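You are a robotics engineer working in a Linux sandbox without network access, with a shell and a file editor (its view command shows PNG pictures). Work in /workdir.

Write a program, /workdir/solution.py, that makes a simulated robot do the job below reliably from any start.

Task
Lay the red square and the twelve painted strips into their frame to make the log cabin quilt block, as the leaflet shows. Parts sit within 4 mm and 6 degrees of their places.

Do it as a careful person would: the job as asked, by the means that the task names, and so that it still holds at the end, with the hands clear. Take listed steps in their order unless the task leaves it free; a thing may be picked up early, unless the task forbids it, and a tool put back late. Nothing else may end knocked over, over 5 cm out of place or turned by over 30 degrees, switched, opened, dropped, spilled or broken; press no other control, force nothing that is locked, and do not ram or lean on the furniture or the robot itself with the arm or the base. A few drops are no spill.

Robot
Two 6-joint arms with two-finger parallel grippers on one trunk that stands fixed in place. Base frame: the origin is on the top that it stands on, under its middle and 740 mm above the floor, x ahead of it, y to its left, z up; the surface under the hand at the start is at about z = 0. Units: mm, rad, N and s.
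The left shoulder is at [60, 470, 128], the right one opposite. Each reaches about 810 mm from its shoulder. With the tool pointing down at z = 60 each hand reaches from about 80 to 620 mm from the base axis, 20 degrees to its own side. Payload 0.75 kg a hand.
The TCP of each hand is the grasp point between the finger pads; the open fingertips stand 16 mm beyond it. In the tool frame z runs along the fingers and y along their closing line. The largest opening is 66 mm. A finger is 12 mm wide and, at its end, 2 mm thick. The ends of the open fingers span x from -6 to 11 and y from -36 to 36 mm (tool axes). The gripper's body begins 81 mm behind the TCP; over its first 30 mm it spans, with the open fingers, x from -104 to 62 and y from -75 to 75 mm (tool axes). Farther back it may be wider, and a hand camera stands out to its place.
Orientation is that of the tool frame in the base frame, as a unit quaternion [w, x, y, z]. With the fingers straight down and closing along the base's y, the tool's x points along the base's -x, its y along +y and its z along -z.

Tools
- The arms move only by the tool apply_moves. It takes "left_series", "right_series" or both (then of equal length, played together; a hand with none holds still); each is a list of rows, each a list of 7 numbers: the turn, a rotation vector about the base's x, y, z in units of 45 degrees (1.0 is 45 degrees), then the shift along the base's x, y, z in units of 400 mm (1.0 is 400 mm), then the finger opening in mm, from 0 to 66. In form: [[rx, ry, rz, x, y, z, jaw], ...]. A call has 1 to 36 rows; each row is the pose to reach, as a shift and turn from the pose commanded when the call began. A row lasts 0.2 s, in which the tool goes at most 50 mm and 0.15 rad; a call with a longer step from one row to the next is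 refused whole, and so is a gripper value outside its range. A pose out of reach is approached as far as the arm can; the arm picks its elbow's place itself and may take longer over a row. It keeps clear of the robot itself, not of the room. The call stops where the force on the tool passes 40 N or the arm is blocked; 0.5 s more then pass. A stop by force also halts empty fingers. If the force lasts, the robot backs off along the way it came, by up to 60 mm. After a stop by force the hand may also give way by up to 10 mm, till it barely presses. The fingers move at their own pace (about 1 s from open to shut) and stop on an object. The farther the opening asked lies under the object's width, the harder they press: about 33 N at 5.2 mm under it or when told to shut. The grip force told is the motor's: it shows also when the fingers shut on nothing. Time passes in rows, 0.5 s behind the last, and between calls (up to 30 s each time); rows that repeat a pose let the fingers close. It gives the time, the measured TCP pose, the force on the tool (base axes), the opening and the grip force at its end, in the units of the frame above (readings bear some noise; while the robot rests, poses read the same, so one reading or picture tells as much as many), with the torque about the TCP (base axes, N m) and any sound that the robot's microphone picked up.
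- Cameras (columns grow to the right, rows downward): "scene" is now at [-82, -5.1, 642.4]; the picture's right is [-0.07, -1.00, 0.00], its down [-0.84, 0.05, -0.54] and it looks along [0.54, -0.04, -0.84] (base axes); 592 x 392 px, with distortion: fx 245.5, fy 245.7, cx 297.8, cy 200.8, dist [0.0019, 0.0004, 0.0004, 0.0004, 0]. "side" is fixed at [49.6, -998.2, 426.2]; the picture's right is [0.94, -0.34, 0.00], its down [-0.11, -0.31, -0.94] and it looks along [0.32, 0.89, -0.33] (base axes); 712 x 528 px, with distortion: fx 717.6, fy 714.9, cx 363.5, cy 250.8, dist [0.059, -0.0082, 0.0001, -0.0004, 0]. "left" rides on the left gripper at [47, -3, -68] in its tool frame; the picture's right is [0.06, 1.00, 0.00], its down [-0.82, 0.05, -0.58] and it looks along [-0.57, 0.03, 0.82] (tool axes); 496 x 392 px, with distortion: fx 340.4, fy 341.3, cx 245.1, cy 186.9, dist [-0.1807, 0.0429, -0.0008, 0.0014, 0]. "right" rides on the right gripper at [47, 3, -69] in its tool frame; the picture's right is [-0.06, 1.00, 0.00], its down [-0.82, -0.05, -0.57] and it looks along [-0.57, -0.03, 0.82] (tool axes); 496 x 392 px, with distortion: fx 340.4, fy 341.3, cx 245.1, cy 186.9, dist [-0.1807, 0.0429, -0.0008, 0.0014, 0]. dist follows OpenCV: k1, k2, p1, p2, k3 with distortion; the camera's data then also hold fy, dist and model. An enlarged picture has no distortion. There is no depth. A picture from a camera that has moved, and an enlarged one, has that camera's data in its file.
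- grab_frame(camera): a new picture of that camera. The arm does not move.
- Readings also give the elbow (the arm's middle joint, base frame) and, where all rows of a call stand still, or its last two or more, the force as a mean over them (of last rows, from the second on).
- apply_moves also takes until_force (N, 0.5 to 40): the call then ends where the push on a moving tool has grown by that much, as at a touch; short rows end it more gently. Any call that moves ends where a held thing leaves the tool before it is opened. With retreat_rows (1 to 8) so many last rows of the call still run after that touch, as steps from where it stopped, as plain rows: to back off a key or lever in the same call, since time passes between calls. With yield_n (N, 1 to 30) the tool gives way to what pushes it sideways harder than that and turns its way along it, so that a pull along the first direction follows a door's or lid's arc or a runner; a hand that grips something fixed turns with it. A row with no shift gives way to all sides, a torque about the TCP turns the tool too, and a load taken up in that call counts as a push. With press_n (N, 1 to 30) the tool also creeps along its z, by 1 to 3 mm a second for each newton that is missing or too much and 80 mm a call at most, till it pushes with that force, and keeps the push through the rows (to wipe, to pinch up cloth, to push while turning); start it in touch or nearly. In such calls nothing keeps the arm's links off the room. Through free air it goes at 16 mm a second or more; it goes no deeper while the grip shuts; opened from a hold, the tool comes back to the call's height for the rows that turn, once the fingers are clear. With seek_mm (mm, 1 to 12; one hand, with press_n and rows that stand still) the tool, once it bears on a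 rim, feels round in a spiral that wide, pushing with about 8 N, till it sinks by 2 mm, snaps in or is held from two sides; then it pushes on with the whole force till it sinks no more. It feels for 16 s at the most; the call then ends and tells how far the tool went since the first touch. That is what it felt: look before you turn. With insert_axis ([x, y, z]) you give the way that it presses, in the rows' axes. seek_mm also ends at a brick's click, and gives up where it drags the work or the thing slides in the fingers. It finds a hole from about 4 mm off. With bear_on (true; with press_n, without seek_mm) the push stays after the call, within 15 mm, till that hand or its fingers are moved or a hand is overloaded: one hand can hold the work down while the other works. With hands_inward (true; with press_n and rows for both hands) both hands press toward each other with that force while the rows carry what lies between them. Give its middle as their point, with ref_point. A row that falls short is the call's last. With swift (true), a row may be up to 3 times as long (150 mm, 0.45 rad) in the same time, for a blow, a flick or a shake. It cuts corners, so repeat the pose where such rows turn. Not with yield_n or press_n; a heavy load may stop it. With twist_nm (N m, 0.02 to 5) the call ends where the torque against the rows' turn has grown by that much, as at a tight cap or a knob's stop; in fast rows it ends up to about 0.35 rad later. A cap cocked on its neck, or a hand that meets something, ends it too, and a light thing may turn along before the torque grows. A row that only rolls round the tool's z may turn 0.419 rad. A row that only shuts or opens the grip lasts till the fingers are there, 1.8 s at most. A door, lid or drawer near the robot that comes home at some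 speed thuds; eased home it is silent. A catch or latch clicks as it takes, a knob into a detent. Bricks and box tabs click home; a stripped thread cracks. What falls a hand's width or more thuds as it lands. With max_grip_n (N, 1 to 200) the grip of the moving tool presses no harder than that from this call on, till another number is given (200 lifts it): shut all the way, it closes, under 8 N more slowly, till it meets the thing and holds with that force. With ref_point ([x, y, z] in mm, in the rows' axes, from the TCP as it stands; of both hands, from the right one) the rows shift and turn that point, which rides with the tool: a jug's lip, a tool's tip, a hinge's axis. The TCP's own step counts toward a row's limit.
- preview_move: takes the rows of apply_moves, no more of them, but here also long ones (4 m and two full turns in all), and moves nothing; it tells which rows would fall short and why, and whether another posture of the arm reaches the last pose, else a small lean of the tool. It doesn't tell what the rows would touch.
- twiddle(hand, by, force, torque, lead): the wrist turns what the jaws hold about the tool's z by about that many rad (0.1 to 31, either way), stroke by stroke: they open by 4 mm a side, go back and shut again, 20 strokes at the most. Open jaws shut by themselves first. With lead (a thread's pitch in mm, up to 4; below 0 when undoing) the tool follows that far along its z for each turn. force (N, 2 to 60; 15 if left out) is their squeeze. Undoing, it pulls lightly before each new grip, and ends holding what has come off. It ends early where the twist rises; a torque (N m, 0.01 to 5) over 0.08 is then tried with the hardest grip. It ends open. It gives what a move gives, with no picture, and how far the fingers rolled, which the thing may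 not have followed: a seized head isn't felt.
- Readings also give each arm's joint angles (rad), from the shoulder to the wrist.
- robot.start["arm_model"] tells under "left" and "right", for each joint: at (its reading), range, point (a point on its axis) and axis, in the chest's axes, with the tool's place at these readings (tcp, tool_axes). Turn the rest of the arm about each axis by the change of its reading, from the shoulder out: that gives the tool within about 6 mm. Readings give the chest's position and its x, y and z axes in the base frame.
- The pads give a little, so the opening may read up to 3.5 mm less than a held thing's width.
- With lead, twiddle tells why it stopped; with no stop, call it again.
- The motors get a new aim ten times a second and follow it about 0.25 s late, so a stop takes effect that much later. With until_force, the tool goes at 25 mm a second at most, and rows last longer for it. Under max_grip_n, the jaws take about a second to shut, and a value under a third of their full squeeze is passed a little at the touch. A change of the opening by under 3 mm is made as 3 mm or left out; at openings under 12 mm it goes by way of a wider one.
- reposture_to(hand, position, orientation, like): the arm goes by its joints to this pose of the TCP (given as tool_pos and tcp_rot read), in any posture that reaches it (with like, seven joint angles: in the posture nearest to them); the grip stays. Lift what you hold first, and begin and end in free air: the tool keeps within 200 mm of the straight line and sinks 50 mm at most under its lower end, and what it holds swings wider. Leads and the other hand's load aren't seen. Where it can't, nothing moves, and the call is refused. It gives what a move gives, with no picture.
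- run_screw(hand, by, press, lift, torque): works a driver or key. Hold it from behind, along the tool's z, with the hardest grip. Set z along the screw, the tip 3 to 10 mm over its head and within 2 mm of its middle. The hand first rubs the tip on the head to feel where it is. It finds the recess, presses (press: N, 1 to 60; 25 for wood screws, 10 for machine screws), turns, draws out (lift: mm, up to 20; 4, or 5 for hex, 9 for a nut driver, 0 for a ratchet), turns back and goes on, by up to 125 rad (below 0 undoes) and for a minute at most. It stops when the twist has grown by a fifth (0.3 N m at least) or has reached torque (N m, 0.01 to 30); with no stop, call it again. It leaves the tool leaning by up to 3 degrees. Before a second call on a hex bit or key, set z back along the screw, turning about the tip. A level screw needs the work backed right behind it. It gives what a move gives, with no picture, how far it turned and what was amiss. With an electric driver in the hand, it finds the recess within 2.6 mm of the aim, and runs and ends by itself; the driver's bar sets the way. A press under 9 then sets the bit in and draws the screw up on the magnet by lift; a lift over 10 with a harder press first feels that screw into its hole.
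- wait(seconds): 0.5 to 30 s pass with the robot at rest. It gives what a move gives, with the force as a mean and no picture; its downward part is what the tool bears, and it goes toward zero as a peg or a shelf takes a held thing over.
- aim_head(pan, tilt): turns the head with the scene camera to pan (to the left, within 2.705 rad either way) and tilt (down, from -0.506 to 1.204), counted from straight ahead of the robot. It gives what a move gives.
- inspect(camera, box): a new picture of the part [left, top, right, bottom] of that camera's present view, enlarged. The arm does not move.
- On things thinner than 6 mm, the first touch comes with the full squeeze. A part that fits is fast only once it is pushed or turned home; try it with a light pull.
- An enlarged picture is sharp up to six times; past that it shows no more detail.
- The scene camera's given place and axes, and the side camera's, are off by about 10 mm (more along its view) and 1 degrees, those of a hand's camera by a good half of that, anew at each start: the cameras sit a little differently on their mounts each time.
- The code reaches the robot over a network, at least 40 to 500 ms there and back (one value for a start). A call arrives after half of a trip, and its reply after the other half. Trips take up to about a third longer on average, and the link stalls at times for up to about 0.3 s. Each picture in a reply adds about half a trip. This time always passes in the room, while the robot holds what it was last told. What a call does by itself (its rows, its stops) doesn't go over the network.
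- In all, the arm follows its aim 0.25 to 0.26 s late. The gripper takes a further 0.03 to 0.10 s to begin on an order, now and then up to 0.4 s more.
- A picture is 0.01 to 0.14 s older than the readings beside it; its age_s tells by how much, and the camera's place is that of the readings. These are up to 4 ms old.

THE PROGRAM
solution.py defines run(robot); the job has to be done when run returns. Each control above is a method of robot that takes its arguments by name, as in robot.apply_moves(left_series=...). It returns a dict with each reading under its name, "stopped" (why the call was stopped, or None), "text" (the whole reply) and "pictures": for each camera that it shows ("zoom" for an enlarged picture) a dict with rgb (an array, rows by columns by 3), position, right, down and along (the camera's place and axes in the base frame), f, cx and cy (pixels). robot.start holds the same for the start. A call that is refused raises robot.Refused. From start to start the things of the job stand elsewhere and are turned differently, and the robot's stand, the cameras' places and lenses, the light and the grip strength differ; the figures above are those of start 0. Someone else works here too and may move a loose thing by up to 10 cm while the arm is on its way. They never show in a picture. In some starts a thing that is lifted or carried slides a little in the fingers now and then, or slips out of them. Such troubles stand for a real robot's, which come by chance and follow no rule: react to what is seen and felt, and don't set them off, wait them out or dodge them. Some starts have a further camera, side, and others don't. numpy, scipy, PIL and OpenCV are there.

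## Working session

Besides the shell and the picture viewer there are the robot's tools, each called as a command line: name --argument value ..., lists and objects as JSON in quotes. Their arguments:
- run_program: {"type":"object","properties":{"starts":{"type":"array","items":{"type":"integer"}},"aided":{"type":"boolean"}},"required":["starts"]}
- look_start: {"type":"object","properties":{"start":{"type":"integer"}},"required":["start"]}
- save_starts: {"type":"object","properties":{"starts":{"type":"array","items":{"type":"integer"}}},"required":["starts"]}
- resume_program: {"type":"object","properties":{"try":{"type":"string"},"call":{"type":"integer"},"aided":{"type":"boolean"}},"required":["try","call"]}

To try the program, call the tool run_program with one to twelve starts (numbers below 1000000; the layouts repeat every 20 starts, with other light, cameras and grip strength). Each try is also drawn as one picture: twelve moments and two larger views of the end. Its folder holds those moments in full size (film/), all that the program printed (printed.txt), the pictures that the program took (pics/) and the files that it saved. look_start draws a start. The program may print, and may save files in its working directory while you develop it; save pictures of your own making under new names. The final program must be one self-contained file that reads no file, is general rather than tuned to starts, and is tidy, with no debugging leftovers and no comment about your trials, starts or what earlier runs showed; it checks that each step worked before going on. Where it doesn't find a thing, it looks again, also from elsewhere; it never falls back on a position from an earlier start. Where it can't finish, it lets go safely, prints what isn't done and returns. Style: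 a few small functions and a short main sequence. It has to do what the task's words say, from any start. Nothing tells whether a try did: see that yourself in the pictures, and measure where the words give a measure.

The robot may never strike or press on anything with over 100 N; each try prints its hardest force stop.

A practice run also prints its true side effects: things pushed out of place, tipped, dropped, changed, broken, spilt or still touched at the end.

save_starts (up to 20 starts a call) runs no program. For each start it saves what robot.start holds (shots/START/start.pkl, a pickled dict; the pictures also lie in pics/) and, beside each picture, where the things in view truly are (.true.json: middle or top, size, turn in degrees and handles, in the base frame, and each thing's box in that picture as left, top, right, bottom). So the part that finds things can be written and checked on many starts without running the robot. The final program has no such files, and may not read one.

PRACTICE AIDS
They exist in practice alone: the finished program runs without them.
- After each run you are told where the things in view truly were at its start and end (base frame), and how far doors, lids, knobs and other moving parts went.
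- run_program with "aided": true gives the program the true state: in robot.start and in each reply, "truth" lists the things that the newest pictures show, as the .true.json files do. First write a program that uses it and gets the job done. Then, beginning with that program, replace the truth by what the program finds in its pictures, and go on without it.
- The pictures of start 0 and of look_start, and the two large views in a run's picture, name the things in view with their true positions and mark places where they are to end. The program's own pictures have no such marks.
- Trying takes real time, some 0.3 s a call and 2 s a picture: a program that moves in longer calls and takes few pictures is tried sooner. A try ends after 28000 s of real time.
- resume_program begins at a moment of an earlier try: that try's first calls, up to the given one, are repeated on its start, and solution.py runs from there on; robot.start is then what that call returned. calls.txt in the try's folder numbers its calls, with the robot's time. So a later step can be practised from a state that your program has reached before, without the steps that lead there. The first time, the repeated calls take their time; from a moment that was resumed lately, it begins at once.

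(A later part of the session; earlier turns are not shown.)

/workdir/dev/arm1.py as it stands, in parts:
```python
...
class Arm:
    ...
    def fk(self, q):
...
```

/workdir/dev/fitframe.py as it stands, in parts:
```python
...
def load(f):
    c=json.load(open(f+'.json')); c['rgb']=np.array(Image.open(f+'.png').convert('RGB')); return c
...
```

run_program --starts '[0,13]' --aided true

```text
start 0: the program ran to its end; ended at 447 s after 260 calls; force stops 0; side effects: none; picture: runs/006_start0/film.png
truly, at the start (base frame, mm): quilt block frame middle [390.0, -90.0, 23.0], turned 90.0 degrees; center square middle [280.0, 235.0, 21.0], turned 137.0 degrees; short cream strip middle [294.0, -331.0, 21.0], turned -93.0 degrees; long cream strip middle [253.0, 299.0, 21.0], turned 164.0 degrees; short teal strip middle [203.0, -69.0, 21.0], turned -32.0 degrees; long teal strip middle [461.0, -518.0, 21.0], turned 39.0 degrees; short yellow strip middle [495.0, 76.0, 21.0], turned -22.0 degrees; long yellow strip middle [334.0, -265.0, 21.0], turned -90.0 degrees; short blue strip middle [435.0, 135.0, 21.0], turned -178.0 degrees; long blue strip middle [400.0, -375.0, 21.0], turned -167.0 degrees; short pink strip middle [479.0, 218.0, 21.0], turned -49.0 degrees; long pink strip middle [450.0, -315.0, 21.0], turned 179.0 degrees; short purple strip middle [348.0, 332.0, 21.0], turned 99.0 degrees; long purple strip middle [405.0, -425.0, 21.0], turned 179.0 degrees; barn quilt project board middle [375.0, -90.0, 7.0], turned -90.0 degrees; log cabin leaflet middle [690.0, -90.0, 133.0], turned -90.0 degrees
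truly, at the end (base frame, mm): quilt block frame middle [390.0, -90.0, 23.0], turned 90.0 degrees; center square middle [280.0, 235.0, 21.0], turned 137.0 degrees; short cream strip middle [294.0, -331.0, 21.0], turned -93.0 degrees; long cream strip middle [253.0, 299.0, 21.0], turned 164.0 degrees; short teal strip middle [203.0, -69.0, 21.0], turned -32.0 degrees; long teal strip middle [461.0, -518.0, 21.0], turned 39.0 degrees; short yellow strip middle [495.0, 76.0, 21.0], turned -22.0 degrees; long yellow strip middle [334.0, -265.0, 21.0], turned -90.0 degrees; short blue strip middle [435.0, 135.0, 21.0], turned -178.0 degrees; long blue strip middle [400.0, -375.0, 21.0], turned -167.0 degrees; short pink strip middle [479.0, 218.0, 21.0], turned -49.0 degrees; long pink strip middle [450.0, -315.0, 21.0], turned 179.0 degrees; short purple strip middle [348.0, 332.0, 21.0], turned 99.0 degrees; long purple strip middle [405.0, -425.0, 21.0], turned 179.0 degrees; barn quilt project board middle [375.0, -90.0, 7.0], turned -90.0 degrees; dress form middle [650.0, 620.0, 424.0], turned to -0.0 degrees (shut 0.0, open 360.0)
truly, parts that move: dress form turns from 0 (shut) to 360 (open) degrees: -0 at the start, -0 to -0 on the way, -0 at the end

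start 13: the program ran to its end; ended at 400 s after 260 calls; force stops 0; side effects: none; picture: runs/006_start13/film.png
truly, at the start (base frame, mm): quilt block frame middle [390.0, -90.0, 23.0], turned 90.0 degrees; center square middle [210.0, 197.0, 21.0], turned 78.0 degrees; short cream strip middle [209.0, -175.0, 21.0], turned -166.0 degrees; long cream strip middle [217.0, 117.0, 21.0], turned 112.0 degrees; short teal strip middle [191.0, -313.0, 21.0], turned -171.0 degrees; long teal strip middle [397.0, -526.0, 21.0], turned -57.0 degrees; short yellow strip middle [476.0, 121.0, 21.0], turned 49.0 degrees; long yellow strip middle [522.0, -6.0, 21.0], turned 88.0 degrees; short blue strip middle [322.0, 188.0, 21.0], turned 175.0 degrees; long blue strip middle [440.0, -370.0, 21.0], turned -178.0 degrees; short pink strip middle [501.0, 253.0, 21.0], turned 30.0 degrees; long pink strip middle [450.0, -315.0, 21.0], turned 179.0 degrees; short purple strip middle [333.0, 264.0, 21.0], turned -173.0 degrees; long purple strip middle [330.0, -468.0, 21.0], turned -94.0 degrees; barn quilt project board middle [375.0, -90.0, 7.0], turned -90.0 degrees; red cloth weight middle [663.0, 238.0, 50.0], turned 90.0 degrees
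truly, at the end (base frame, mm): quilt block frame middle [390.0, -90.0, 23.0], turned 90.0 degrees; center square middle [210.0, 197.0, 21.0], turned 78.0 degrees; short cream strip middle [209.0, -175.0, 21.0], turned -166.0 degrees; long cream strip middle [288.0, 105.0, 21.0], turned 116.0 degrees; short teal strip middle [191.0, -313.0, 21.0], turned -171.0 degrees; long teal strip middle [397.0, -526.0, 21.0], turned -57.0 degrees; short yellow strip middle [476.0, 121.0, 21.0], turned 49.0 degrees; long yellow strip middle [522.0, -6.0, 21.0], turned 88.0 degrees; short blue strip middle [322.0, 188.0, 21.0], turned 174.0 degrees; long blue strip middle [440.0, -370.0, 21.0], turned -178.0 degrees; short pink strip middle [501.0, 253.0, 21.0], turned 30.0 degrees; long pink strip middle [450.0, -315.0, 21.0], turned 179.0 degrees; short purple strip middle [333.0, 264.0, 21.0], turned -173.0 degrees; long purple strip middle [330.0, -468.0, 21.0], turned -94.0 degrees; barn quilt project board middle [375.0, -90.0, 7.0], turned -90.0 degrees; dress form middle [650.0, 620.0, 424.0], turned to -0.0 degrees (shut 0.0, open 360.0)
truly, parts that move: dress form turns from 0 (shut) to 360 (open) degrees: -0 at the start, -0 to -0 on the way, -0 at the end
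```

```bash
cd /workdir; cat > dev/a1.py <<'EOF'
import pickle,sys,numpy as np
np.set_printoptions(precision=1,suppress=True,linewidth=200)
for run in sys.argv[1:]:
    L=pickle.load(open(f'runs/{run}/log.pkl','rb')); print(run)
    for band in sorted({l['band'] for l in L}):
        tags=list(dict.fromkeys(l['tag'] for l in L if l['band']==band))
        for t in tags:
            E=np.array([l['e'] for l in L if l['tag']==t and l['band']==band])*[1,1,1,57.3,57.3,57.3]
            print(band,t,'mean',E.mean(0),'rms',np.sqrt((E**2).mean(0)),'max',abs(E).max(0))
    for j in range(6):
        for s in (1,-1):
            v=[(l['q']-l['a'])[j]*1e3 for l in L if 'q' in l and l['w'][j]==s and (l['q']-l['q0'])[j]*s>.004 and l['hand']=='right']
            print(j,s,len(v),'lag %.1f sd %.1f'%(np.mean(v),np.std(v)),end=' | ')
        print()
EOF
python dev/a1.py 006_start0 006_start13
```

```text
006_start0
0.5 ('hover', 0) mean [-1.5  1.7  4.5  1.3  0.1  0.1] rms [6.5 4.5 6.9 1.5 1.  0.2] max [17.1  6.9 12.4  2.5  1.6  0.4]
0.5 ('near', 0) mean [ 0.8 -0.6  3.3  0.4 -0.4  0. ] rms [1.8 1.6 4.1 0.5 0.5 0.2] max [3.  3.1 7.4 0.7 1.1 0.4]
0.5 ('near', 1) mean [-1.  -0.8 -0.8 -0.2  0.1  0. ] rms [1.8 1.3 1.1 0.3 0.2 0.2] max [3.5 1.9 1.7 0.5 0.3 0.2]
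0.5 ('near', 2) mean [-0.2 -0.2 -0.9 -0.2  0.   0.1] rms [0.9 0.9 1.3 0.3 0.1 0.2] max [1.8 1.8 2.3 0.7 0.3 0.3]
0.5 ('creep', 0) mean [ 0.1  0.1 -0.   0.  -0.   0. ] rms [0.2 0.2 0.2 0.1 0.  0. ] max [0.3 0.3 0.3 0.2 0.  0. ]
0.5 ('grip', 0) mean [-0.2  1.2  2.1  0.2 -0.2 -0. ] rms [1.3 1.5 2.4 0.2 0.3 0.3] max [3.3 2.5 3.6 0.3 0.5 0.5]
0.5 ('grip', 1) mean [-0.2 -0.1 -1.   0.  -0.1  0.1] rms [0.6 1.3 1.3 0.3 0.1 0.2] max [1.1 2.3 3.  0.5 0.3 0.4]
0.5 ('grip', 2) mean [-0.6 -1.4 -1.2 -0.4  0.2  0.1] rms [0.9 1.6 1.7 0.5 0.3 0.2] max [1.8 2.6 2.8 0.9 0.6 0.3]
0.5 ('grip', 3) mean [ 0.4 -0.1 -0.7 -0.1  0.  -0. ] rms [0.9 0.7 1.1 0.2 0.2 0.2] max [1.6 1.1 2.6 0.3 0.4 0.4]
0.5 ('push', 0) mean [ 0.3 -1.2 -0.6  0.1  0.  -0.2] rms [2.2 1.9 1.1 0.2 0.2 0.3] max [3.6 3.1 2.4 0.4 0.3 0.4]
0.5 ('push', 1) mean [ 0.3  0.3  1.   0.   0.  -0.2] rms [1.  0.8 2.6 0.2 0.3 0.3] max [1.7 1.9 5.  0.4 0.5 0.4]
0.5 ('push', 2) mean [ 0.2  1.   0.2  0.2 -0.1 -0.1] rms [1.1 1.5 1.1 0.3 0.3 0.2] max [1.6 3.3 2.2 0.7 0.6 0.6]
0.5 ('push', 3) mean [-0.2 -0.  -0.7 -0.1  0.   0.1] rms [1.3 1.3 1.1 0.3 0.2 0.2] max [2.3 2.4 1.9 0.5 0.5 0.2]
0.5 ('lower', 0) mean [ 0.9  0.8  1.7  0.2 -0.3  0.1] rms [1.3 1.2 2.1 0.3 0.3 0.2] max [1.6 1.9 3.7 0.6 0.7 0.4]
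0.5 ('lower', 1) mean [-0.3  0.4 -0.2 -0.   0.   0.1] rms [1.5 1.  1.6 0.2 0.3 0.3] max [2.3 2.1 3.3 0.4 0.6 0.4]
0.5 ('lift', 0) mean [-0.6 -0.6 -6.1 -0.8  0.6  0.1] rms [1.5 1.6 6.4 0.9 0.7 0.2] max [2.6 2.8 9.  1.3 1.2 0.3]
1.0 ('park', 0) mean [-1.6  0.1  2.  -1.  -0.2 -0.1] rms [1.6 0.1 2.  1.  0.2 0.1] max [1.6 0.1 2.  1.  0.2 0.1]
1.0 ('hover', 0) mean [ 0.6 -0.4 -2.7 -0.6 -0.5 -0. ] rms [1.7 1.2 4.7 1.3 1.2 0.4] max [3.8 2.3 9.5 2.6 2.7 0.9]
1.0 ('near', 0) mean [-1.  -0.2 -0.7  0.2 -0.  -0.2] rms [2.1 1.4 3.9 0.4 0.3 0.5] max [4.  3.4 7.8 0.7 0.4 0.7]
1.0 ('near', 1) mean [-0.1 -0.5  0.7 -0.2  0.1 -0. ] rms [0.5 1.2 2.7 0.4 0.2 0.3] max [0.8 3.3 6.6 0.5 0.3 0.5]
1.0 ('near', 2) mean [ 0.6  0.9 -0.2  0.2 -0.1 -0. ] rms [1.4 1.4 2.5 0.4 0.3 0.2] max [2.7 2.8 4.9 0.6 0.8 0.3]
1.0 ('creep', 0) mean [ 0.   0.1  0.   0.  -0.   0. ] rms [0.2 0.2 0.4 0.1 0.  0. ] max [0.3 0.4 0.8 0.1 0.1 0. ]
1.0 ('grip', 0) mean [-0.7 -0.4  0.  -0.   0.   0.1] rms [1.8 1.2 2.5 0.3 0.4 0.1] max [4.6 2.4 5.9 0.6 0.5 0.2]
1.0 ('grip', 1) mean [ 0.4  0.1 -0.2  0.  -0.   0. ] rms [1.2 1.4 1.2 0.4 0.3 0.2] max [2.1 3.  2.7 0.8 0.6 0.4]
1.0 ('grip', 2) mean [ 0.2 -0.1 -0.3 -0.1  0.  -0.1] rms [1.2 1.7 2.1 0.3 0.3 0.3] max [2.  4.  4.2 0.8 0.5 0.4]
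1.0 ('grip', 3) mean [-0.3  0.3 -0.1  0.   0.  -0.1] rms [1.3 1.2 2.3 0.4 0.3 0.4] max [2.  2.4 4.9 0.6 0.6 0.7]
1.0 ('push', 0) mean [-0.3 -0.4  1.9 -0.1 -0.1  0.2] rms [1.6 1.2 2.1 0.2 0.3 0.3] max [2.7 1.6 3.4 0.4 0.4 0.6]
1.0 ('push', 1) mean [-0.2  0.6 -0.6  0.1  0.1 -0.1] rms [1.8 1.2 1.7 0.3 0.4 0.3] max [2.8 2.  3.4 0.5 0.7 0.5]
1.0 ('push', 2) mean [ 0.3 -0.4 -0.7 -0.1  0.  -0. ] rms [1.8 2.4 4.1 0.5 0.4 0.3] max [4.1 4.9 8.6 1.  0.8 0.5]
1.0 ('push', 3) mean [-0.  -0.2 -0.2 -0.1  0.1 -0.1] rms [0.9 1.7 2.8 0.5 0.4 0.2] max [2.2 2.6 6.2 0.8 0.7 0.3]
1.0 ('lower', 0) mean [ 0.  -0.4 -1.5  0.1 -0.  -0.2] rms [1.1 1.2 2.7 0.3 0.2 0.3] max [2.  2.4 4.8 0.6 0.4 0.7]
1.0 ('lower', 1) mean [ 0.1 -0.3  0.6 -0.   0.1 -0.1] rms [1.1 0.7 1.  0.2 0.4 0.3] max [2.  1.3 2.5 0.3 0.5 0.6]
1.0 ('lift', 0) mean [ 0.9  0.1 -0.7 -0.2 -0.1  0. ] rms [1.6 1.  4.  0.5 0.5 0.3] max [2.6 1.8 7.4 0.8 1.  0.5]
0 1 27 lag -5.6 sd 7.0 | 0 -1 23 lag 11.0 sd 8.2 | 
1 1 84 lag -10.7 sd 11.3 | 1 -1 26 lag 15.6 sd 10.1 | 
2 1 85 lag 1.1 sd 12.7 | 2 -1 88 lag 12.5 sd 19.9 | 
3 1 69 lag -9.6 sd 17.4 | 3 -1 74 lag -5.6 sd 17.1 | 
4 1 87 lag 4.3 sd 14.2 | 4 -1 102 lag 5.1 sd 11.7 | 
5 1 46 lag -3.7 sd 11.7 | 5 -1 53 lag 8.2 sd 12.2 | 
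006_start13
0.5 ('hover', 0) mean [-0.6  2.4  4.7  1.1  0.2 -0.1] rms [3.  3.3 6.  1.4 0.9 0.4] max [ 7.3  6.5 10.3  2.6  1.7  1. ]
0.5 ('near', 0) mean [ 0.2 -1.   3.4  0.5 -0.3  0.1] rms [1.7 1.7 3.9 0.5 0.4 0.3] max [3.4 3.5 6.9 0.8 0.8 0.6]
0.5 ('near', 1) mean [-0.7 -0.8 -1.6 -0.3  0.2  0. ] rms [1.  1.4 2.  0.4 0.3 0.1] max [1.6 3.3 3.6 0.6 0.7 0.2]
0.5 ('near', 2) mean [-0.   0.6 -0.8 -0.1  0.   0. ] rms [1.  1.4 1.5 0.2 0.2 0.1] max [2.4 2.2 3.2 0.5 0.5 0.2]
0.5 ('creep', 0) mean [ 0.1  0.1  0.2  0.1 -0.  -0. ] rms [0.1 0.1 0.2 0.1 0.  0. ] max [0.2 0.2 0.4 0.2 0.1 0. ]
0.5 ('grip', 0) mean [-0.4  1.   2.4  0.2 -0.1  0.1] rms [1.3 1.2 2.9 0.3 0.3 0.2] max [2.2 2.5 5.7 0.6 0.7 0.5]
0.5 ('grip', 1) mean [-0.6 -0.1 -0.8 -0.1 -0.   0.1] rms [1.1 0.8 1.6 0.3 0.1 0.2] max [2.1 1.4 3.5 0.6 0.2 0.3]
0.5 ('grip', 2) mean [ 0.3 -0.2 -1.  -0.1  0.  -0. ] rms [0.9 1.  1.2 0.2 0.2 0.1] max [1.5 1.7 2.1 0.5 0.2 0.3]
0.5 ('grip', 3) mean [-0.  -0.7 -1.5 -0.2  0.1  0. ] rms [0.7 0.9 1.7 0.2 0.2 0.1] max [1.3 1.8 2.5 0.4 0.3 0.2]
0.5 ('push', 0) mean [ 0.8 -1.8  0.4 -0.1  0.1 -0.2] rms [1.3 2.3 1.9 0.3 0.2 0.3] max [2.6 4.7 3.2 0.5 0.3 0.5]
0.5 ('push', 1) mean [ 0.1  0.  -0.2 -0.1 -0.  -0.1] rms [1.2 0.6 1.3 0.2 0.2 0.2] max [2.2 0.9 3.4 0.3 0.3 0.4]
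0.5 ('push', 2) mean [-0.6  0.5 -0.1  0.1  0.  -0.1] rms [1.2 1.1 0.6 0.3 0.2 0.2] max [2.3 2.3 1.2 0.5 0.5 0.4]
0.5 ('push', 3) mean [-0.3  0.5  0.5  0.1  0.  -0. ] rms [0.9 1.2 2.3 0.3 0.2 0.2] max [1.6 2.3 5.6 0.5 0.4 0.3]
0.5 ('lower', 0) mean [ 0.1  0.3  1.6  0.3 -0.2  0.1] rms [0.7 0.7 2.1 0.3 0.2 0.2] max [1.3 1.3 3.5 0.5 0.4 0.3]
0.5 ('lower', 1) mean [-0.8 -0.3 -0.7 -0.   0.2  0.1] rms [1.2 1.1 1.2 0.2 0.3 0.2] max [1.8 1.7 1.9 0.3 0.6 0.3]
0.5 ('lift', 0) mean [ 0.3  0.7 -4.3 -0.7  0.4 -0.1] rms [1.  1.2 4.9 0.7 0.5 0.2] max [1.9 1.9 8.3 1.2 0.8 0.3]
1.0 ('park', 0) mean [-3.3 -0.6  2.1 -0.8  0.7  0. ] rms [3.3 0.6 2.1 0.8 0.7 0. ] max [3.3 0.6 2.1 0.8 0.7 0. ]
1.0 ('hover', 0) mean [ 1.  -0.4 -3.  -0.5 -0.4 -0. ] rms [2.2 1.4 4.3 1.4 1.1 0.4] max [5.3 2.7 8.4 2.5 2.4 1. ]
1.0 ('near', 0) mean [-1.  -0.6 -2.4 -0.2  0.1 -0.1] rms [1.6 1.  4.1 0.2 0.3 0.3] max [2.4 1.6 7.4 0.6 0.8 0.6]
1.0 ('near', 1) mean [-0.  -0.1  0.7  0.  -0.  -0. ] rms [0.9 0.8 3.3 0.1 0.2 0.1] max [1.7 1.2 7.1 0.2 0.5 0.3]
1.0 ('near', 2) mean [0.5 0.2 0.4 0.  0.  0.1] rms [1.6 1.5 3.3 0.3 0.3 0.2] max [3.7 4.2 4.5 0.6 0.7 0.4]
1.0 ('creep', 0) mean [-0.   0.1  0.1  0.  -0.   0. ] rms [0.1 0.2 0.3 0.1 0.  0.1] max [0.2 0.3 0.4 0.1 0.1 0.2]
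1.0 ('grip', 0) mean [-0.5 -0.9 -0.8 -0.1 -0.1  0. ] rms [1.6 1.8 2.7 0.2 0.3 0.2] max [2.8 3.9 5.8 0.6 0.4 0.4]
1.0 ('grip', 1) mean [-0.3  1.2  1.1  0.2  0.2 -0.1] rms [0.9 1.6 3.2 0.4 0.3 0.2] max [1.9 3.2 6.4 0.7 0.6 0.4]
1.0 ('grip', 2) mean [ 0.3 -0.5 -1.5 -0.1 -0.1  0.1] rms [1.5 2.  2.5 0.5 0.4 0.2] max [2.7 4.3 4.  0.9 0.8 0.3]
1.0 ('grip', 3) mean [-0.3 -0.2  0.2 -0.2  0.2 -0.1] rms [1.8 1.9 3.4 0.5 0.5 0.2] max [3.2 3.2 6.  1.  1.  0.5]
1.0 ('push', 0) mean [-0.1  0.6  2.7  0.1 -0.3  0. ] rms [2.6 1.3 3.5 0.3 0.6 0.1] max [5.9 2.4 6.8 0.5 1.6 0.2]
1.0 ('push', 1) mean [-1.2 -1.1 -3.2 -0.2  0.3  0.1] rms [2.3 1.4 4.1 0.2 0.5 0.3] max [5.5 2.4 7.5 0.4 1.  0.6]
1.0 ('push', 2) mean [ 0.9  0.5  1.4  0.1 -0.1 -0.2] rms [1.4 1.9 3.3 0.4 0.3 0.3] max [2.9 3.3 6.8 0.6 0.5 0.6]
1.0 ('push', 3) mean [-1.   0.1 -1.6 -0.1  0.2 -0. ] rms [1.8 1.  2.9 0.3 0.4 0.2] max [3.4 1.9 5.7 0.5 0.7 0.5]
1.0 ('lower', 0) mean [-0.1 -0.7 -1.5 -0.  -0.1  0.1] rms [1.3 1.  1.8 0.3 0.2 0.2] max [2.  2.4 2.9 0.5 0.3 0.4]
1.0 ('lower', 1) mean [ 0.9  0.9  3.   0.2 -0.1  0.1] rms [1.8 1.3 3.6 0.4 0.3 0.2] max [3.3 2.4 5.5 0.6 0.6 0.4]
1.0 ('lift', 0) mean [ 0.7  0.4 -0.5 -0.1 -0.1 -0.1] rms [1.4 1.4 3.3 0.3 0.3 0.3] max [2.8 2.8 5.7 0.8 0.5 0.6]
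0 1 32 lag -4.9 sd 7.4 | 0 -1 32 lag 10.6 sd 8.0 | 
1 1 87 lag -12.5 sd 9.3 | 1 -1 31 lag 13.1 sd 9.5 | 
2 1 96 lag 3.8 sd 11.7 | 2 -1 92 lag 15.2 sd 14.3 | 
3 1 57 lag -11.2 sd 17.2 | 3 -1 60 lag -3.0 sd 17.7 | 
4 1 86 lag 2.7 sd 12.6 | 4 -1 106 lag 5.1 sd 11.4 | 
5 1 55 lag -1.6 sd 12.6 | 5 -1 60 lag 8.4 sd 14.1 | 
```

```bash
cd /workdir; cat > dev/a2.py <<'EOF'
import pickle,sys,numpy as np
sys.path.insert(0,'dev')
from arm1 import *
from scipy.optimize import least_squares
class R: pass
for run,st in (('006_start0',0),('006_start13',13)):
    L=[l for l in pickle.load(open(f'runs/{run}/log.pkl','rb')) if 'q' in l and l['hand']=='right']
    r=R(); r.start=pickle.load(open(f'shots/{st}/start.pkl','rb')); a=Arm(r,'right')
    print('start rot',Rotation.from_matrix(a.T[:3,:3]@np.diag([-1,1,-1])).as_rotvec()*1e3,a.T[:3,3])
    Q=np.array([l['q'] for l in L]); A=np.array([l['a'] for l in L]); W=np.array([l['w'] for l in L]); M=(Q-np.array([l['q0'] for l in L]))*W>.004
    FJ=[a.fk(q) for q in A]; G=np.array([np.linalg.solve(J,np.block([[np.eye(3),np.zeros((3,3))],[np.zeros((3,3)),T[:3,:3]]])) for T,J in FJ])
    lev=np.array([-J[2]/400 for T,J in FJ])
    def res(x): return (Q-A-G@(x[:6]*[1,1,1,1e-3,1e-3,1e-3]))*1e3-x[6:12]+W*x[12:18]-lev*x[18:24]
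    s=least_squares(lambda x:np.r_[res(x)[M],x*.02],np.zeros(24)); x=s.x
    print(run,'bias',x[:6],'off',x[6:12],'band',x[12:18],'flex',x[18:])
    E=res(x); print('sd',np.array([E[M[:,j],j].std() for j in range(6)]))
    D=(Q-np.array([l['q0'] for l in L]))*W*1e3
    for j in range(6):
        print(j,' '.join('%d-%d: %.1f+-%.1f(%d)'%(lo,hi,(E[k,j]*W[k,j]).mean(),E[k,j].std(),k.sum()) for lo,hi in ((-9,1),(1,4),(4,8),(8,16),(16,40),(40,150),(150,9999)) if (k:=(D[:,j]>lo)&(D[:,j]<=hi)).any()))
    if st==0:
        for i in range(15,50): print(L[i]['tag'],(Q[i]-L[i]['q0'])*1e3,((Q-A-G@(x[:6]*[1,1,1,1e-3,1e-3,1e-3]))*1e3)[i],(Q[i]-L[i]['goal'])*1e3)
EOF
python dev/a2.py
```

```text
start rot [-18.  14.   8.] [ 326.6 -131.9  224.2]
006_start0 bias [  1.    0.3   5.8 -19.9 -15.8  -1.2] off [  1.4 -10.9  21.2   0.3   9.2   2.1] band [ 5.9 11.6  7.5  1.5  1.7  5.1] flex [ -0.   22.6 -22.2 -37.   11.2   0.1]
sd [1.8 3.7 6.4 2.4 4.5 3.6]
0 -9-1: 0.8+-2.4(123) 1-4: 0.1+-2.0(67) 4-8: 0.1+-1.4(23) 8-16: -0.6+-1.3(8) 16-40: 0.1+-1.8(4) 40-150: 2.1+-2.0(3) 150-9999: -0.4+-2.2(12)
1 -9-1: 2.0+-4.8(68) 1-4: 0.0+-3.3(60) 4-8: 1.3+-3.5(34) 8-16: -0.2+-2.8(30) 16-40: -3.0+-4.0(18) 40-150: 0.4+-2.5(18) 150-9999: 1.0+-5.4(10)
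2 -9-1: -0.3+-4.6(25) 1-4: 0.6+-4.6(40) 4-8: -0.7+-3.3(23) 8-16: 0.8+-5.1(57) 16-40: -0.1+-8.0(38) 40-150: -0.7+-6.3(38) 150-9999: 0.3+-8.9(17)
3 -9-1: -0.2+-2.1(46) 1-4: -0.3+-2.5(48) 4-8: -0.1+-2.8(47) 8-16: 0.3+-2.1(70) 16-40: -0.2+-1.5(18) 40-150: -0.9+-3.1(8)
4 -9-1: -2.6+-5.2(28) 1-4: -0.4+-3.6(21) 4-8: 0.3+-3.8(35) 8-16: -0.9+-4.9(51) 16-40: 0.5+-4.3(46) 40-150: -0.1+-4.1(32) 150-9999: 0.4+-5.1(25)
5 -9-1: 1.4+-3.8(89) 1-4: 2.4+-4.1(52) 4-8: 0.5+-2.8(41) 8-16: 0.6+-3.9(35) 16-40: 0.5+-4.4(7) 40-150: -5.4+-0.0(1) 150-9999: -2.7+-3.7(15)
('hover', 0) [ -754.1  -524.    926.1    48.7  -407.5 -1592.3] [ 5.2  8.6 15.8  1.8  9.8  5.2] [ -3.3 -12.7  22.7  38.7 -18.2  -8.4]
('near', 0) [   0.4   33.2   56.6  -40.7 -100.5    4.6] [-2.8 -0.6  2.   3.9  9.2 -2.3] [ -2.9 -10.8  -1.4  -2.   -6.7  -3.7]
('near', 1) [ 0.3 11.2  0.4 -1.8  9.   0.8] [-5.4  0.   2.2  2.2  6.4 -1.6] [-2.6  0.4 -1.  -3.8  2.2 -2.9]
('near', 2) [ 2.6 -0.1  3.2  2.8 -2.2  3.8] [-5.5 -0.   5.4 -2.8  4.2  2.1] [-0.   0.3  2.2 -1.   0.1  0.8]
('grip', 0) [  0.5  21.9  13.2  -0.  -35.1   0.5] [ 3.2  3.7 -3.4 -3.  17.   3.3] [ 3.5  3.2 -8.7 -1.   8.2  4.4]
('grip', 1) [ -0.4   1.2  12.2   5.8 -15.9  -4.3] [ 6.5 17.8  0.5  2.5  9.1  8.7] [ 3.1  4.4  3.5  4.8 -7.7  0.1]
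('grip', 2) [-4.5 -0.6 -0.1 -8.2 12.9 -5.9] [ 5.1 21.3 14.2  3.   9.2  2.7] [-1.4  3.8  3.4 -3.4  5.2 -5.8]
('grip', 3) [-0.1 -0.9 -7.8  3.4 -3.7  2.9] [-1.5 24.1  9.8 -0.8 16.  -5.3] [-1.5  2.9 -4.3 -0.   1.5 -2.9]
('push', 0) [ 6.8 -0.5 -1.3  0.   1.8 12.7] [-5.6  8.4 17.3 -0.4  9.2 -5.1] [-4.  -6.   8.   0.  -2.   0.6]
('push', 1) [  3.    0.1 -15.6   0.3   6.6   4.9] [-6.6  2.6  9.6 -0.1 16.  -0.2] [-1.  -5.9 -7.6  0.3  4.5  5.5]
('push', 2) [  1.7   3.3   8.   -0.9 -13.1  -0. ] [-4.9  0.3 -0.3 -1.2 12.3 10.5] [ 0.7 -2.6  0.4 -0.6 -8.6  5.4]
('push', 3) [ 0.3  2.7  3.3 -1.3  5.6 -7.4] [-4.5  0.5  3.1 -2.6  4.1  8.4] [ 1.   0.1  3.7 -1.9 -3.  -2. ]
('lower', 0) [-0.1  9.4 -0.6  1.9 -9.6 -0.7] [-4.6  4.4 -2.4 -0.7 10.7  7.8] [ 0.9  3.8 -5.2 -0.   1.4 -2.7]
('lower', 1) [ 2.1 -0.2  6.  -2.1 -0.5  0.8] [-2.5 17.7 -1.2 -2.8 10.   8.6] [ 2.9  3.6  0.8 -2.1  0.9 -2. ]
('lift', 0) [  -0.6  -43.3 -123.2    3.2  182.7   -1.4] [ 4.8 29.1  8.4  0.7 15.7  5.6] [ 2.4 13.5 -4.3  1.1 12.3 -3.4]
('hover', 0) [ 141.2 -106.9  149.5    1.   -69.3 -229.7] [-1.8 25.2 -2.7 -3.9 12.7 13. ] [ 0.3 -2.1  4.9  2.3 -8.   2.4]
('near', 0) [  -0.4   32.5   75.5    4.  -109.6   -2. ] [-2.3  2.  -2.9 -0.2  9.4 12.5] [-0.  -5.1  2.7  6.3 -4.3  0.5]
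('near', 1) [  0.5   7.8  -6.8 -13.3  10.6  -5. ] [-1.7  4.5 13.2  0.7  5.7  7.4] [ 0.5  2.7 -4.1 -7.1  6.3 -4.6]
('near', 2) [ -0.3  -3.4  12.7  13.  -16.4   5.4] [-2.1 23.7  1.8 -1.2  5.8 -1.9] [  0.2  -0.7   8.6   5.9 -10.1   0.8]
('grip', 0) [ -4.7  20.   11.6 -10.3 -34.1  -5. ] [ 7.6  2.1 -2.4  2.   6.7  8.9] [-0.9 -1.7 -4.2 -4.4  1.  -0.6]
('grip', 1) [-0.4  1.   7.   6.   0.5 -2.7] [ 7.1  1.6  0.2 -4.3  7.2  6. ] [-1.3 -0.6  2.8  1.6  1.6 -3.3]
('grip', 2) [ 2.5  0.3 -8.   0.8 -1.2  2.2] [-1.7  1.5 15.1 -3.7  6.2  8.2] [ 1.1 -0.3 -5.2  2.4  0.3 -1.1]
('grip', 3) [-0.7  3.2  3.9  2.   2.9 -3.4] [-2.4  5.2 -6.4 -1.5  8.8  4.8] [ 0.5  2.9 -1.3  4.4  3.2 -4.6]
('push', 0) [  7.2   5.4 -17.9 -11.2   8.1  11.3] [-5.8  8.5  1.8  0.1 17.7 -9.6] [ -3.2   3.5 -11.6  -6.8   8.6  -4.1]
('push', 1) [  4.2  -3.4  21.2  12.1 -11.6  11.8] [-4.8 28.7 -8.4 -2.4 14.3 -1.9] [ 1.   0.1  9.5  5.4 -3.1  7.7]
('push', 2) [  0.5  -1.6  -9.8 -11.3   7.1  -7.4] [-4.1 26.6 11.9 -0.9  8.1  8.7] [ 1.5 -1.4 -0.3 -6.   4.   0.3]
('push', 3) [ -0.4  -2.6   0.6  15.5 -10.4  -8.2] [ 6.8 23.9 12.3  0.4 11.9  0.5] [ 1.  -4.   0.3  9.5 -6.4 -7.9]
('lower', 0) [ -2.2  10.3  13.5 -15.8  -6.9  11.8] [ 4.5  5.  -2.9  2.8 13.1 -5.6] [-1.1 -0.   5.8 -6.3  1.   3.9]
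('lower', 1) [ 0.4 -0.8 -7.   5.8 -5.2  6.2] [ 4.8  3.8 15.9 -5.9  8.2  0.4] [-0.8 -0.8 -1.2 -0.5 -4.3 10.2]
('lift', 0) [  -1.   -55.4 -117.7    6.3  187.9  -12.5] [ 4.1 25.  15.3  0.8  5.8  5.6] [-1.7  4.  -5.2  5.8  9.8 -2.3]
('hover', 0) [ 899.2 -177.   229.   -30.8  -77.9  937.4] [-7.3 -0.8 15.6  2.9  6.8 -7.9] [  2.4 -19.8   3.5 -25.5  -0.6   5.8]
('near', 0) [  -0.2   63.6   67.6   25.1 -120.6   -1.3] [-0.1  2.6 -1.9 -1.3  9.7  0.3] [ 2.2  1.5 -4.6 -0.4 -3.2  4.7]
('near', 1) [ 0.5  1.4  3.8 -1.3  6.9  1. ] [ 2.6  4.2 -2.7 -2.7  8.3  6.2] [ 2.7  2.9 -0.8 -1.7  3.7  5.7]
('near', 2) [ 0.2  0.   3.6  1.1 -7.5 -0.3] [ 5.5 16.8  1.1 -1.7  9.6 11.6] [ 2.9  2.9  2.8 -0.6 -3.7  5.4]
('grip', 0) [ -3.8  12.8  21.8   0.8 -44.9 -12.1] [ 8.   5.  -7.2 -1.5 15.4  8.4] [ 2.2 -3.2 -6.5 -0.4  3.3 -3.3]
start rot [-16.  14.   8.] [ 332.1 -116.7  224.4]
006_start13 bias [ -0.2   0.5   2.  -19.6 -15.8  -0.8] off [ -1.  -26.   48.3   0.4  21.9   0.9] band [ 5.6 11.4  5.8  1.8  1.   3.9] flex [  0.   32.8 -72.3 -23.7 -51.8   0. ]
sd [1.9 4.3 8.  2.5 5.3 3.7]
0 -9-1: 0.9+-2.3(118) 1-4: 0.1+-2.3(58) 4-8: 0.5+-2.0(34) 8-16: -0.4+-1.8(9) 16-40: 0.1+-1.0(6) 40-150: -0.5+-0.3(3) 150-9999: -1.1+-1.9(12)
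1 -9-1: 1.8+-4.8(76) 1-4: -0.7+-3.5(44) 4-8: -0.4+-2.8(33) 8-16: 0.1+-3.1(36) 16-40: 0.5+-4.2(22) 40-150: -1.0+-7.8(17) 150-9999: 1.2+-3.6(10)
2 -9-1: -1.6+-4.5(22) 1-4: -1.4+-5.0(28) 4-8: -0.2+-5.2(36) 8-16: -0.1+-6.1(38) 16-40: -1.3+-5.9(56) 40-150: 0.9+-8.1(43) 150-9999: 2.8+-17.4(15)
3 -9-1: 0.2+-1.8(69) 1-4: 0.9+-2.4(47) 4-8: 0.3+-2.6(54) 8-16: -0.2+-2.3(46) 16-40: -0.1+-2.3(12) 40-150: -1.1+-2.6(5)
4 -9-1: -2.1+-4.3(22) 1-4: -1.6+-4.4(23) 4-8: -0.5+-4.0(30) 8-16: 0.4+-4.6(52) 16-40: 0.2+-4.1(49) 40-150: -0.5+-6.5(37) 150-9999: 0.2+-7.7(24)
5 -9-1: 1.7+-3.2(69) 1-4: 1.9+-3.5(56) 4-8: 0.1+-3.8(55) 8-16: 0.8+-3.6(37) 16-40: -0.2+-1.0(7) 40-150: 0.2+-0.0(1) 150-9999: -2.2+-4.4(15)
```

```bash
cd /workdir; python -c "
import pickle,numpy as np
np.set_printoptions(precision=3,suppress=True,linewidth=200)
D=pickle.load(open('runs/005_start0/log.pkl','rb'))
for l in D['log'][:4]: print({k:(v if k!='rgb' else v.shape) for k,v in l['pic'].items()})
for s in range(20):
    S=pickle.load(open(f'shots/{s}/start.pkl','rb'))
    print(s,S['left_tcp_rot'],S['right_tcp_rot'],S['pictures']['scene']['rgb'].shape,S['pictures']['scene']['f'],S['pictures']['left']['rgb'].shape,S['pictures']['left']['f'],S['left_width'],S['right_width'])
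"; grep -h "leaflet\|tub\|cloth\|dress" all.txt | sort | uniq -c | sort -rn | head -40; python -c "
from PIL import Image
import numpy as np,pickle
D=pickle.load(open('runs/005_start0/log.pkl','rb'))
import glob
f=sorted(glob.glob('runs/005_start0/pics/*_right.png'))[1]; print(f)
l=[l for l in D['log'] if l['tag']=='right'][0]
print(np.abs(np.array(Image.open(f)).astype(int)-l['pic']['rgb']).max())
"; ls runs/005_start0/pics | head -30
```

```text
{'position': array([-79.4, -12.2, 646.1]), 'right': array([-0.149, -0.989,  0.   ]), 'down': array([-0.804,  0.121, -0.583]), 'along': array([ 0.576, -0.087, -0.813]), 'f': 245.5, 'cx': 297.8, 'cy': 200.8, 'fy': 245.7, 'dist': array([0.002, 0.   , 0.   , 0.   , 0.   ]), 'model': 'radial', 'age_s': 0.049, 'rgb': (392, 592, 3)}
{'position': array([-79.4, -12.2, 646.1]), 'right': array([-0.149, -0.989,  0.   ]), 'down': array([-0.804,  0.121, -0.583]), 'along': array([ 0.576, -0.087, -0.813]), 'f': 630.4, 'cx': 613.9, 'cy': 132.9, 'age_s': 0.043, 'rgb': (393, 592, 3)}
{'position': array([-79.4, -12.2, 646.1]), 'right': array([-0.149, -0.989,  0.   ]), 'down': array([-0.804,  0.121, -0.583]), 'along': array([ 0.576, -0.087, -0.813]), 'f': 679.0, 'cx': 287.1, 'cy': 168.1, 'age_s': 0.049, 'rgb': (393, 592, 3)}
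{'position': array([-79.4, -12.2, 646.1]), 'right': array([-0.149, -0.989,  0.   ]), 'down': array([-0.804,  0.121, -0.583]), 'along': array([ 0.576, -0.087, -0.813]), 'f': 730.7, 'cx': -9.2, 'cy': 204.6, 'age_s': 0.022, 'rgb': (393, 592, 3)}
0 [-0.007, 0.002, 1.0, 0.008] [-0.007, -0.004, 1.0, -0.009] (392, 592, 3) 245.5 (392, 496, 3) 340.4 65.9 65.9
1 [-0.008, 0.001, 1.0, 0.006] [-0.006, -0.003, 1.0, -0.009] (392, 592, 3) 265.7 (392, 496, 3) 340.4 65.9 65.9
2 [-0.009, 0.002, 1.0, 0.007] [-0.007, -0.003, 1.0, -0.009] (392, 592, 3) 291.6 (392, 496, 3) 340.4 66.0 66.0
3 [-0.007, 0.003, 1.0, 0.009] [-0.007, -0.003, 1.0, -0.008] (392, 592, 3) 294.0 (392, 496, 3) 340.4 66.1 66.1
4 [-0.006, 0.003, 1.0, 0.009] [-0.007, -0.004, 1.0, -0.01] (392, 592, 3) 301.5 (392, 496, 3) 340.4 65.9 65.9
5 [-0.007, 0.003, 1.0, 0.008] [-0.008, -0.004, 1.0, -0.009] (392, 592, 3) 253.4 (392, 496, 3) 340.4 66.0 66.0
6 [-0.006, 0.003, 1.0, 0.009] [-0.007, -0.004, 1.0, -0.008] (392, 592, 3) 253.5 (392, 496, 3) 340.4 65.9 65.9
7 [-0.007, 0.002, 1.0, 0.008] [-0.006, -0.003, 1.0, -0.007] (392, 592, 3) 229.5 (392, 496, 3) 340.4 66.1 66.1
8 [-0.005, 0.003, 1.0, 0.01] [-0.007, -0.003, 1.0, -0.009] (392, 592, 3) 246.7 (392, 496, 3) 340.4 66.1 66.1
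9 [-0.007, 0.002, 1.0, 0.009] [-0.007, -0.005, 1.0, -0.01] (392, 592, 3) 277.8 (392, 496, 3) 340.4 65.9 65.9
10 [-0.007, 0.004, 1.0, 0.008] [-0.008, -0.002, 1.0, -0.007] (392, 592, 3) 260.3 (392, 496, 3) 340.4 66.0 66.0
11 [-0.008, 0.001, 1.0, 0.007] [-0.007, -0.004, 1.0, -0.008] (392, 592, 3) 272.9 (392, 496, 3) 340.4 66.0 66.0
12 [-0.008, 0.001, 1.0, 0.006] [-0.007, -0.004, 1.0, -0.009] (392, 592, 3) 277.2 (392, 496, 3) 340.4 66.0 66.0
13 [-0.006, 0.002, 1.0, 0.008] [-0.007, -0.004, 1.0, -0.008] (392, 592, 3) 261.2 (392, 496, 3) 340.4 66.0 66.0
14 [-0.007, 0.003, 1.0, 0.01] [-0.007, -0.004, 1.0, -0.009] (392, 592, 3) 228.1 (392, 496, 3) 340.4 65.9 65.9
15 [-0.007, 0.002, 1.0, 0.009] [-0.009, -0.005, 1.0, -0.009] (392, 592, 3) 227.9 (392, 496, 3) 340.4 65.9 65.9
16 [-0.005, 0.003, 1.0, 0.01] [-0.007, -0.004, 1.0, -0.009] (392, 592, 3) 266.1 (392, 496, 3) 340.4 65.9 65.9
17 [-0.008, 0.002, 1.0, 0.006] [-0.006, -0.003, 1.0, -0.01] (392, 592, 3) 281.0 (392, 496, 3) 340.4 66.1 66.1
18 [-0.007, 0.003, 1.0, 0.009] [-0.006, -0.003, 1.0, -0.009] (392, 592, 3) 226.7 (392, 496, 3) 340.4 66.1 66.1
19 [-0.007, 0.003, 1.0, 0.009] [-0.008, -0.004, 1.0, -0.009] (392, 592, 3) 275.8 (392, 496, 3) 340.4 66.0 66.0
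     11     red cloth weight [663.0, 238.0, 50.0] [36.0, 36.0, 20.0] 90.0 0 [40.0, 60.0]
      2     red cloth weight [663.0, 338.0, 50.0] [36.0, 36.0, 20.0] 90.0 0 [40.0, 60.0]
      1     red cloth weight [663.0, 288.0, 50.0] [36.0, 36.0, 20.0] 90.0 0 [40.0, 60.0]
      1     log cabin leaflet [738.0, -85.0, 133.0] [420.0, 193.0, 265.0] -91.0 0 [0.0, 265.0]
      1     log cabin leaflet [737.0, -94.0, 133.0] [420.0, 193.0, 265.0] -88.0 0 [0.0, 265.0]
      1     log cabin leaflet [712.0, -109.0, 133.0] [420.0, 193.0, 265.0] -93.0 0 [0.0, 265.0]
      1     log cabin leaflet [696.0, -118.0, 133.0] [420.0, 193.0, 265.0] -90.0 0 [0.0, 265.0]
      1     log cabin leaflet [692.0, -59.0, 133.0] [420.0, 193.0, 265.0] -86.0 0 [0.0, 265.0]
      1     log cabin leaflet [690.0, -90.0, 133.0] [420.0, 193.0, 265.0] -90.0 0 [0.0, 265.0]
runs/005_start0/pics/012_right.png
0
000_left.json
000_left.png
000_right.json
000_right.png
000_scene.json
000_scene.png
000_side.json
000_side.png
005_scene.json
005_scene.png
006_zoom.json
006_zoom.png
007_zoom.json
007_zoom.png
008_zoom.json
008_zoom.png
012_right.json
012_right.png
016_right.json
016_right.png
021_right.json
021_right.png
028_right.json
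028_right.png
034_right.json
034_right.png
038_right.json
038_right.png
041_right.json
041_right.png
```

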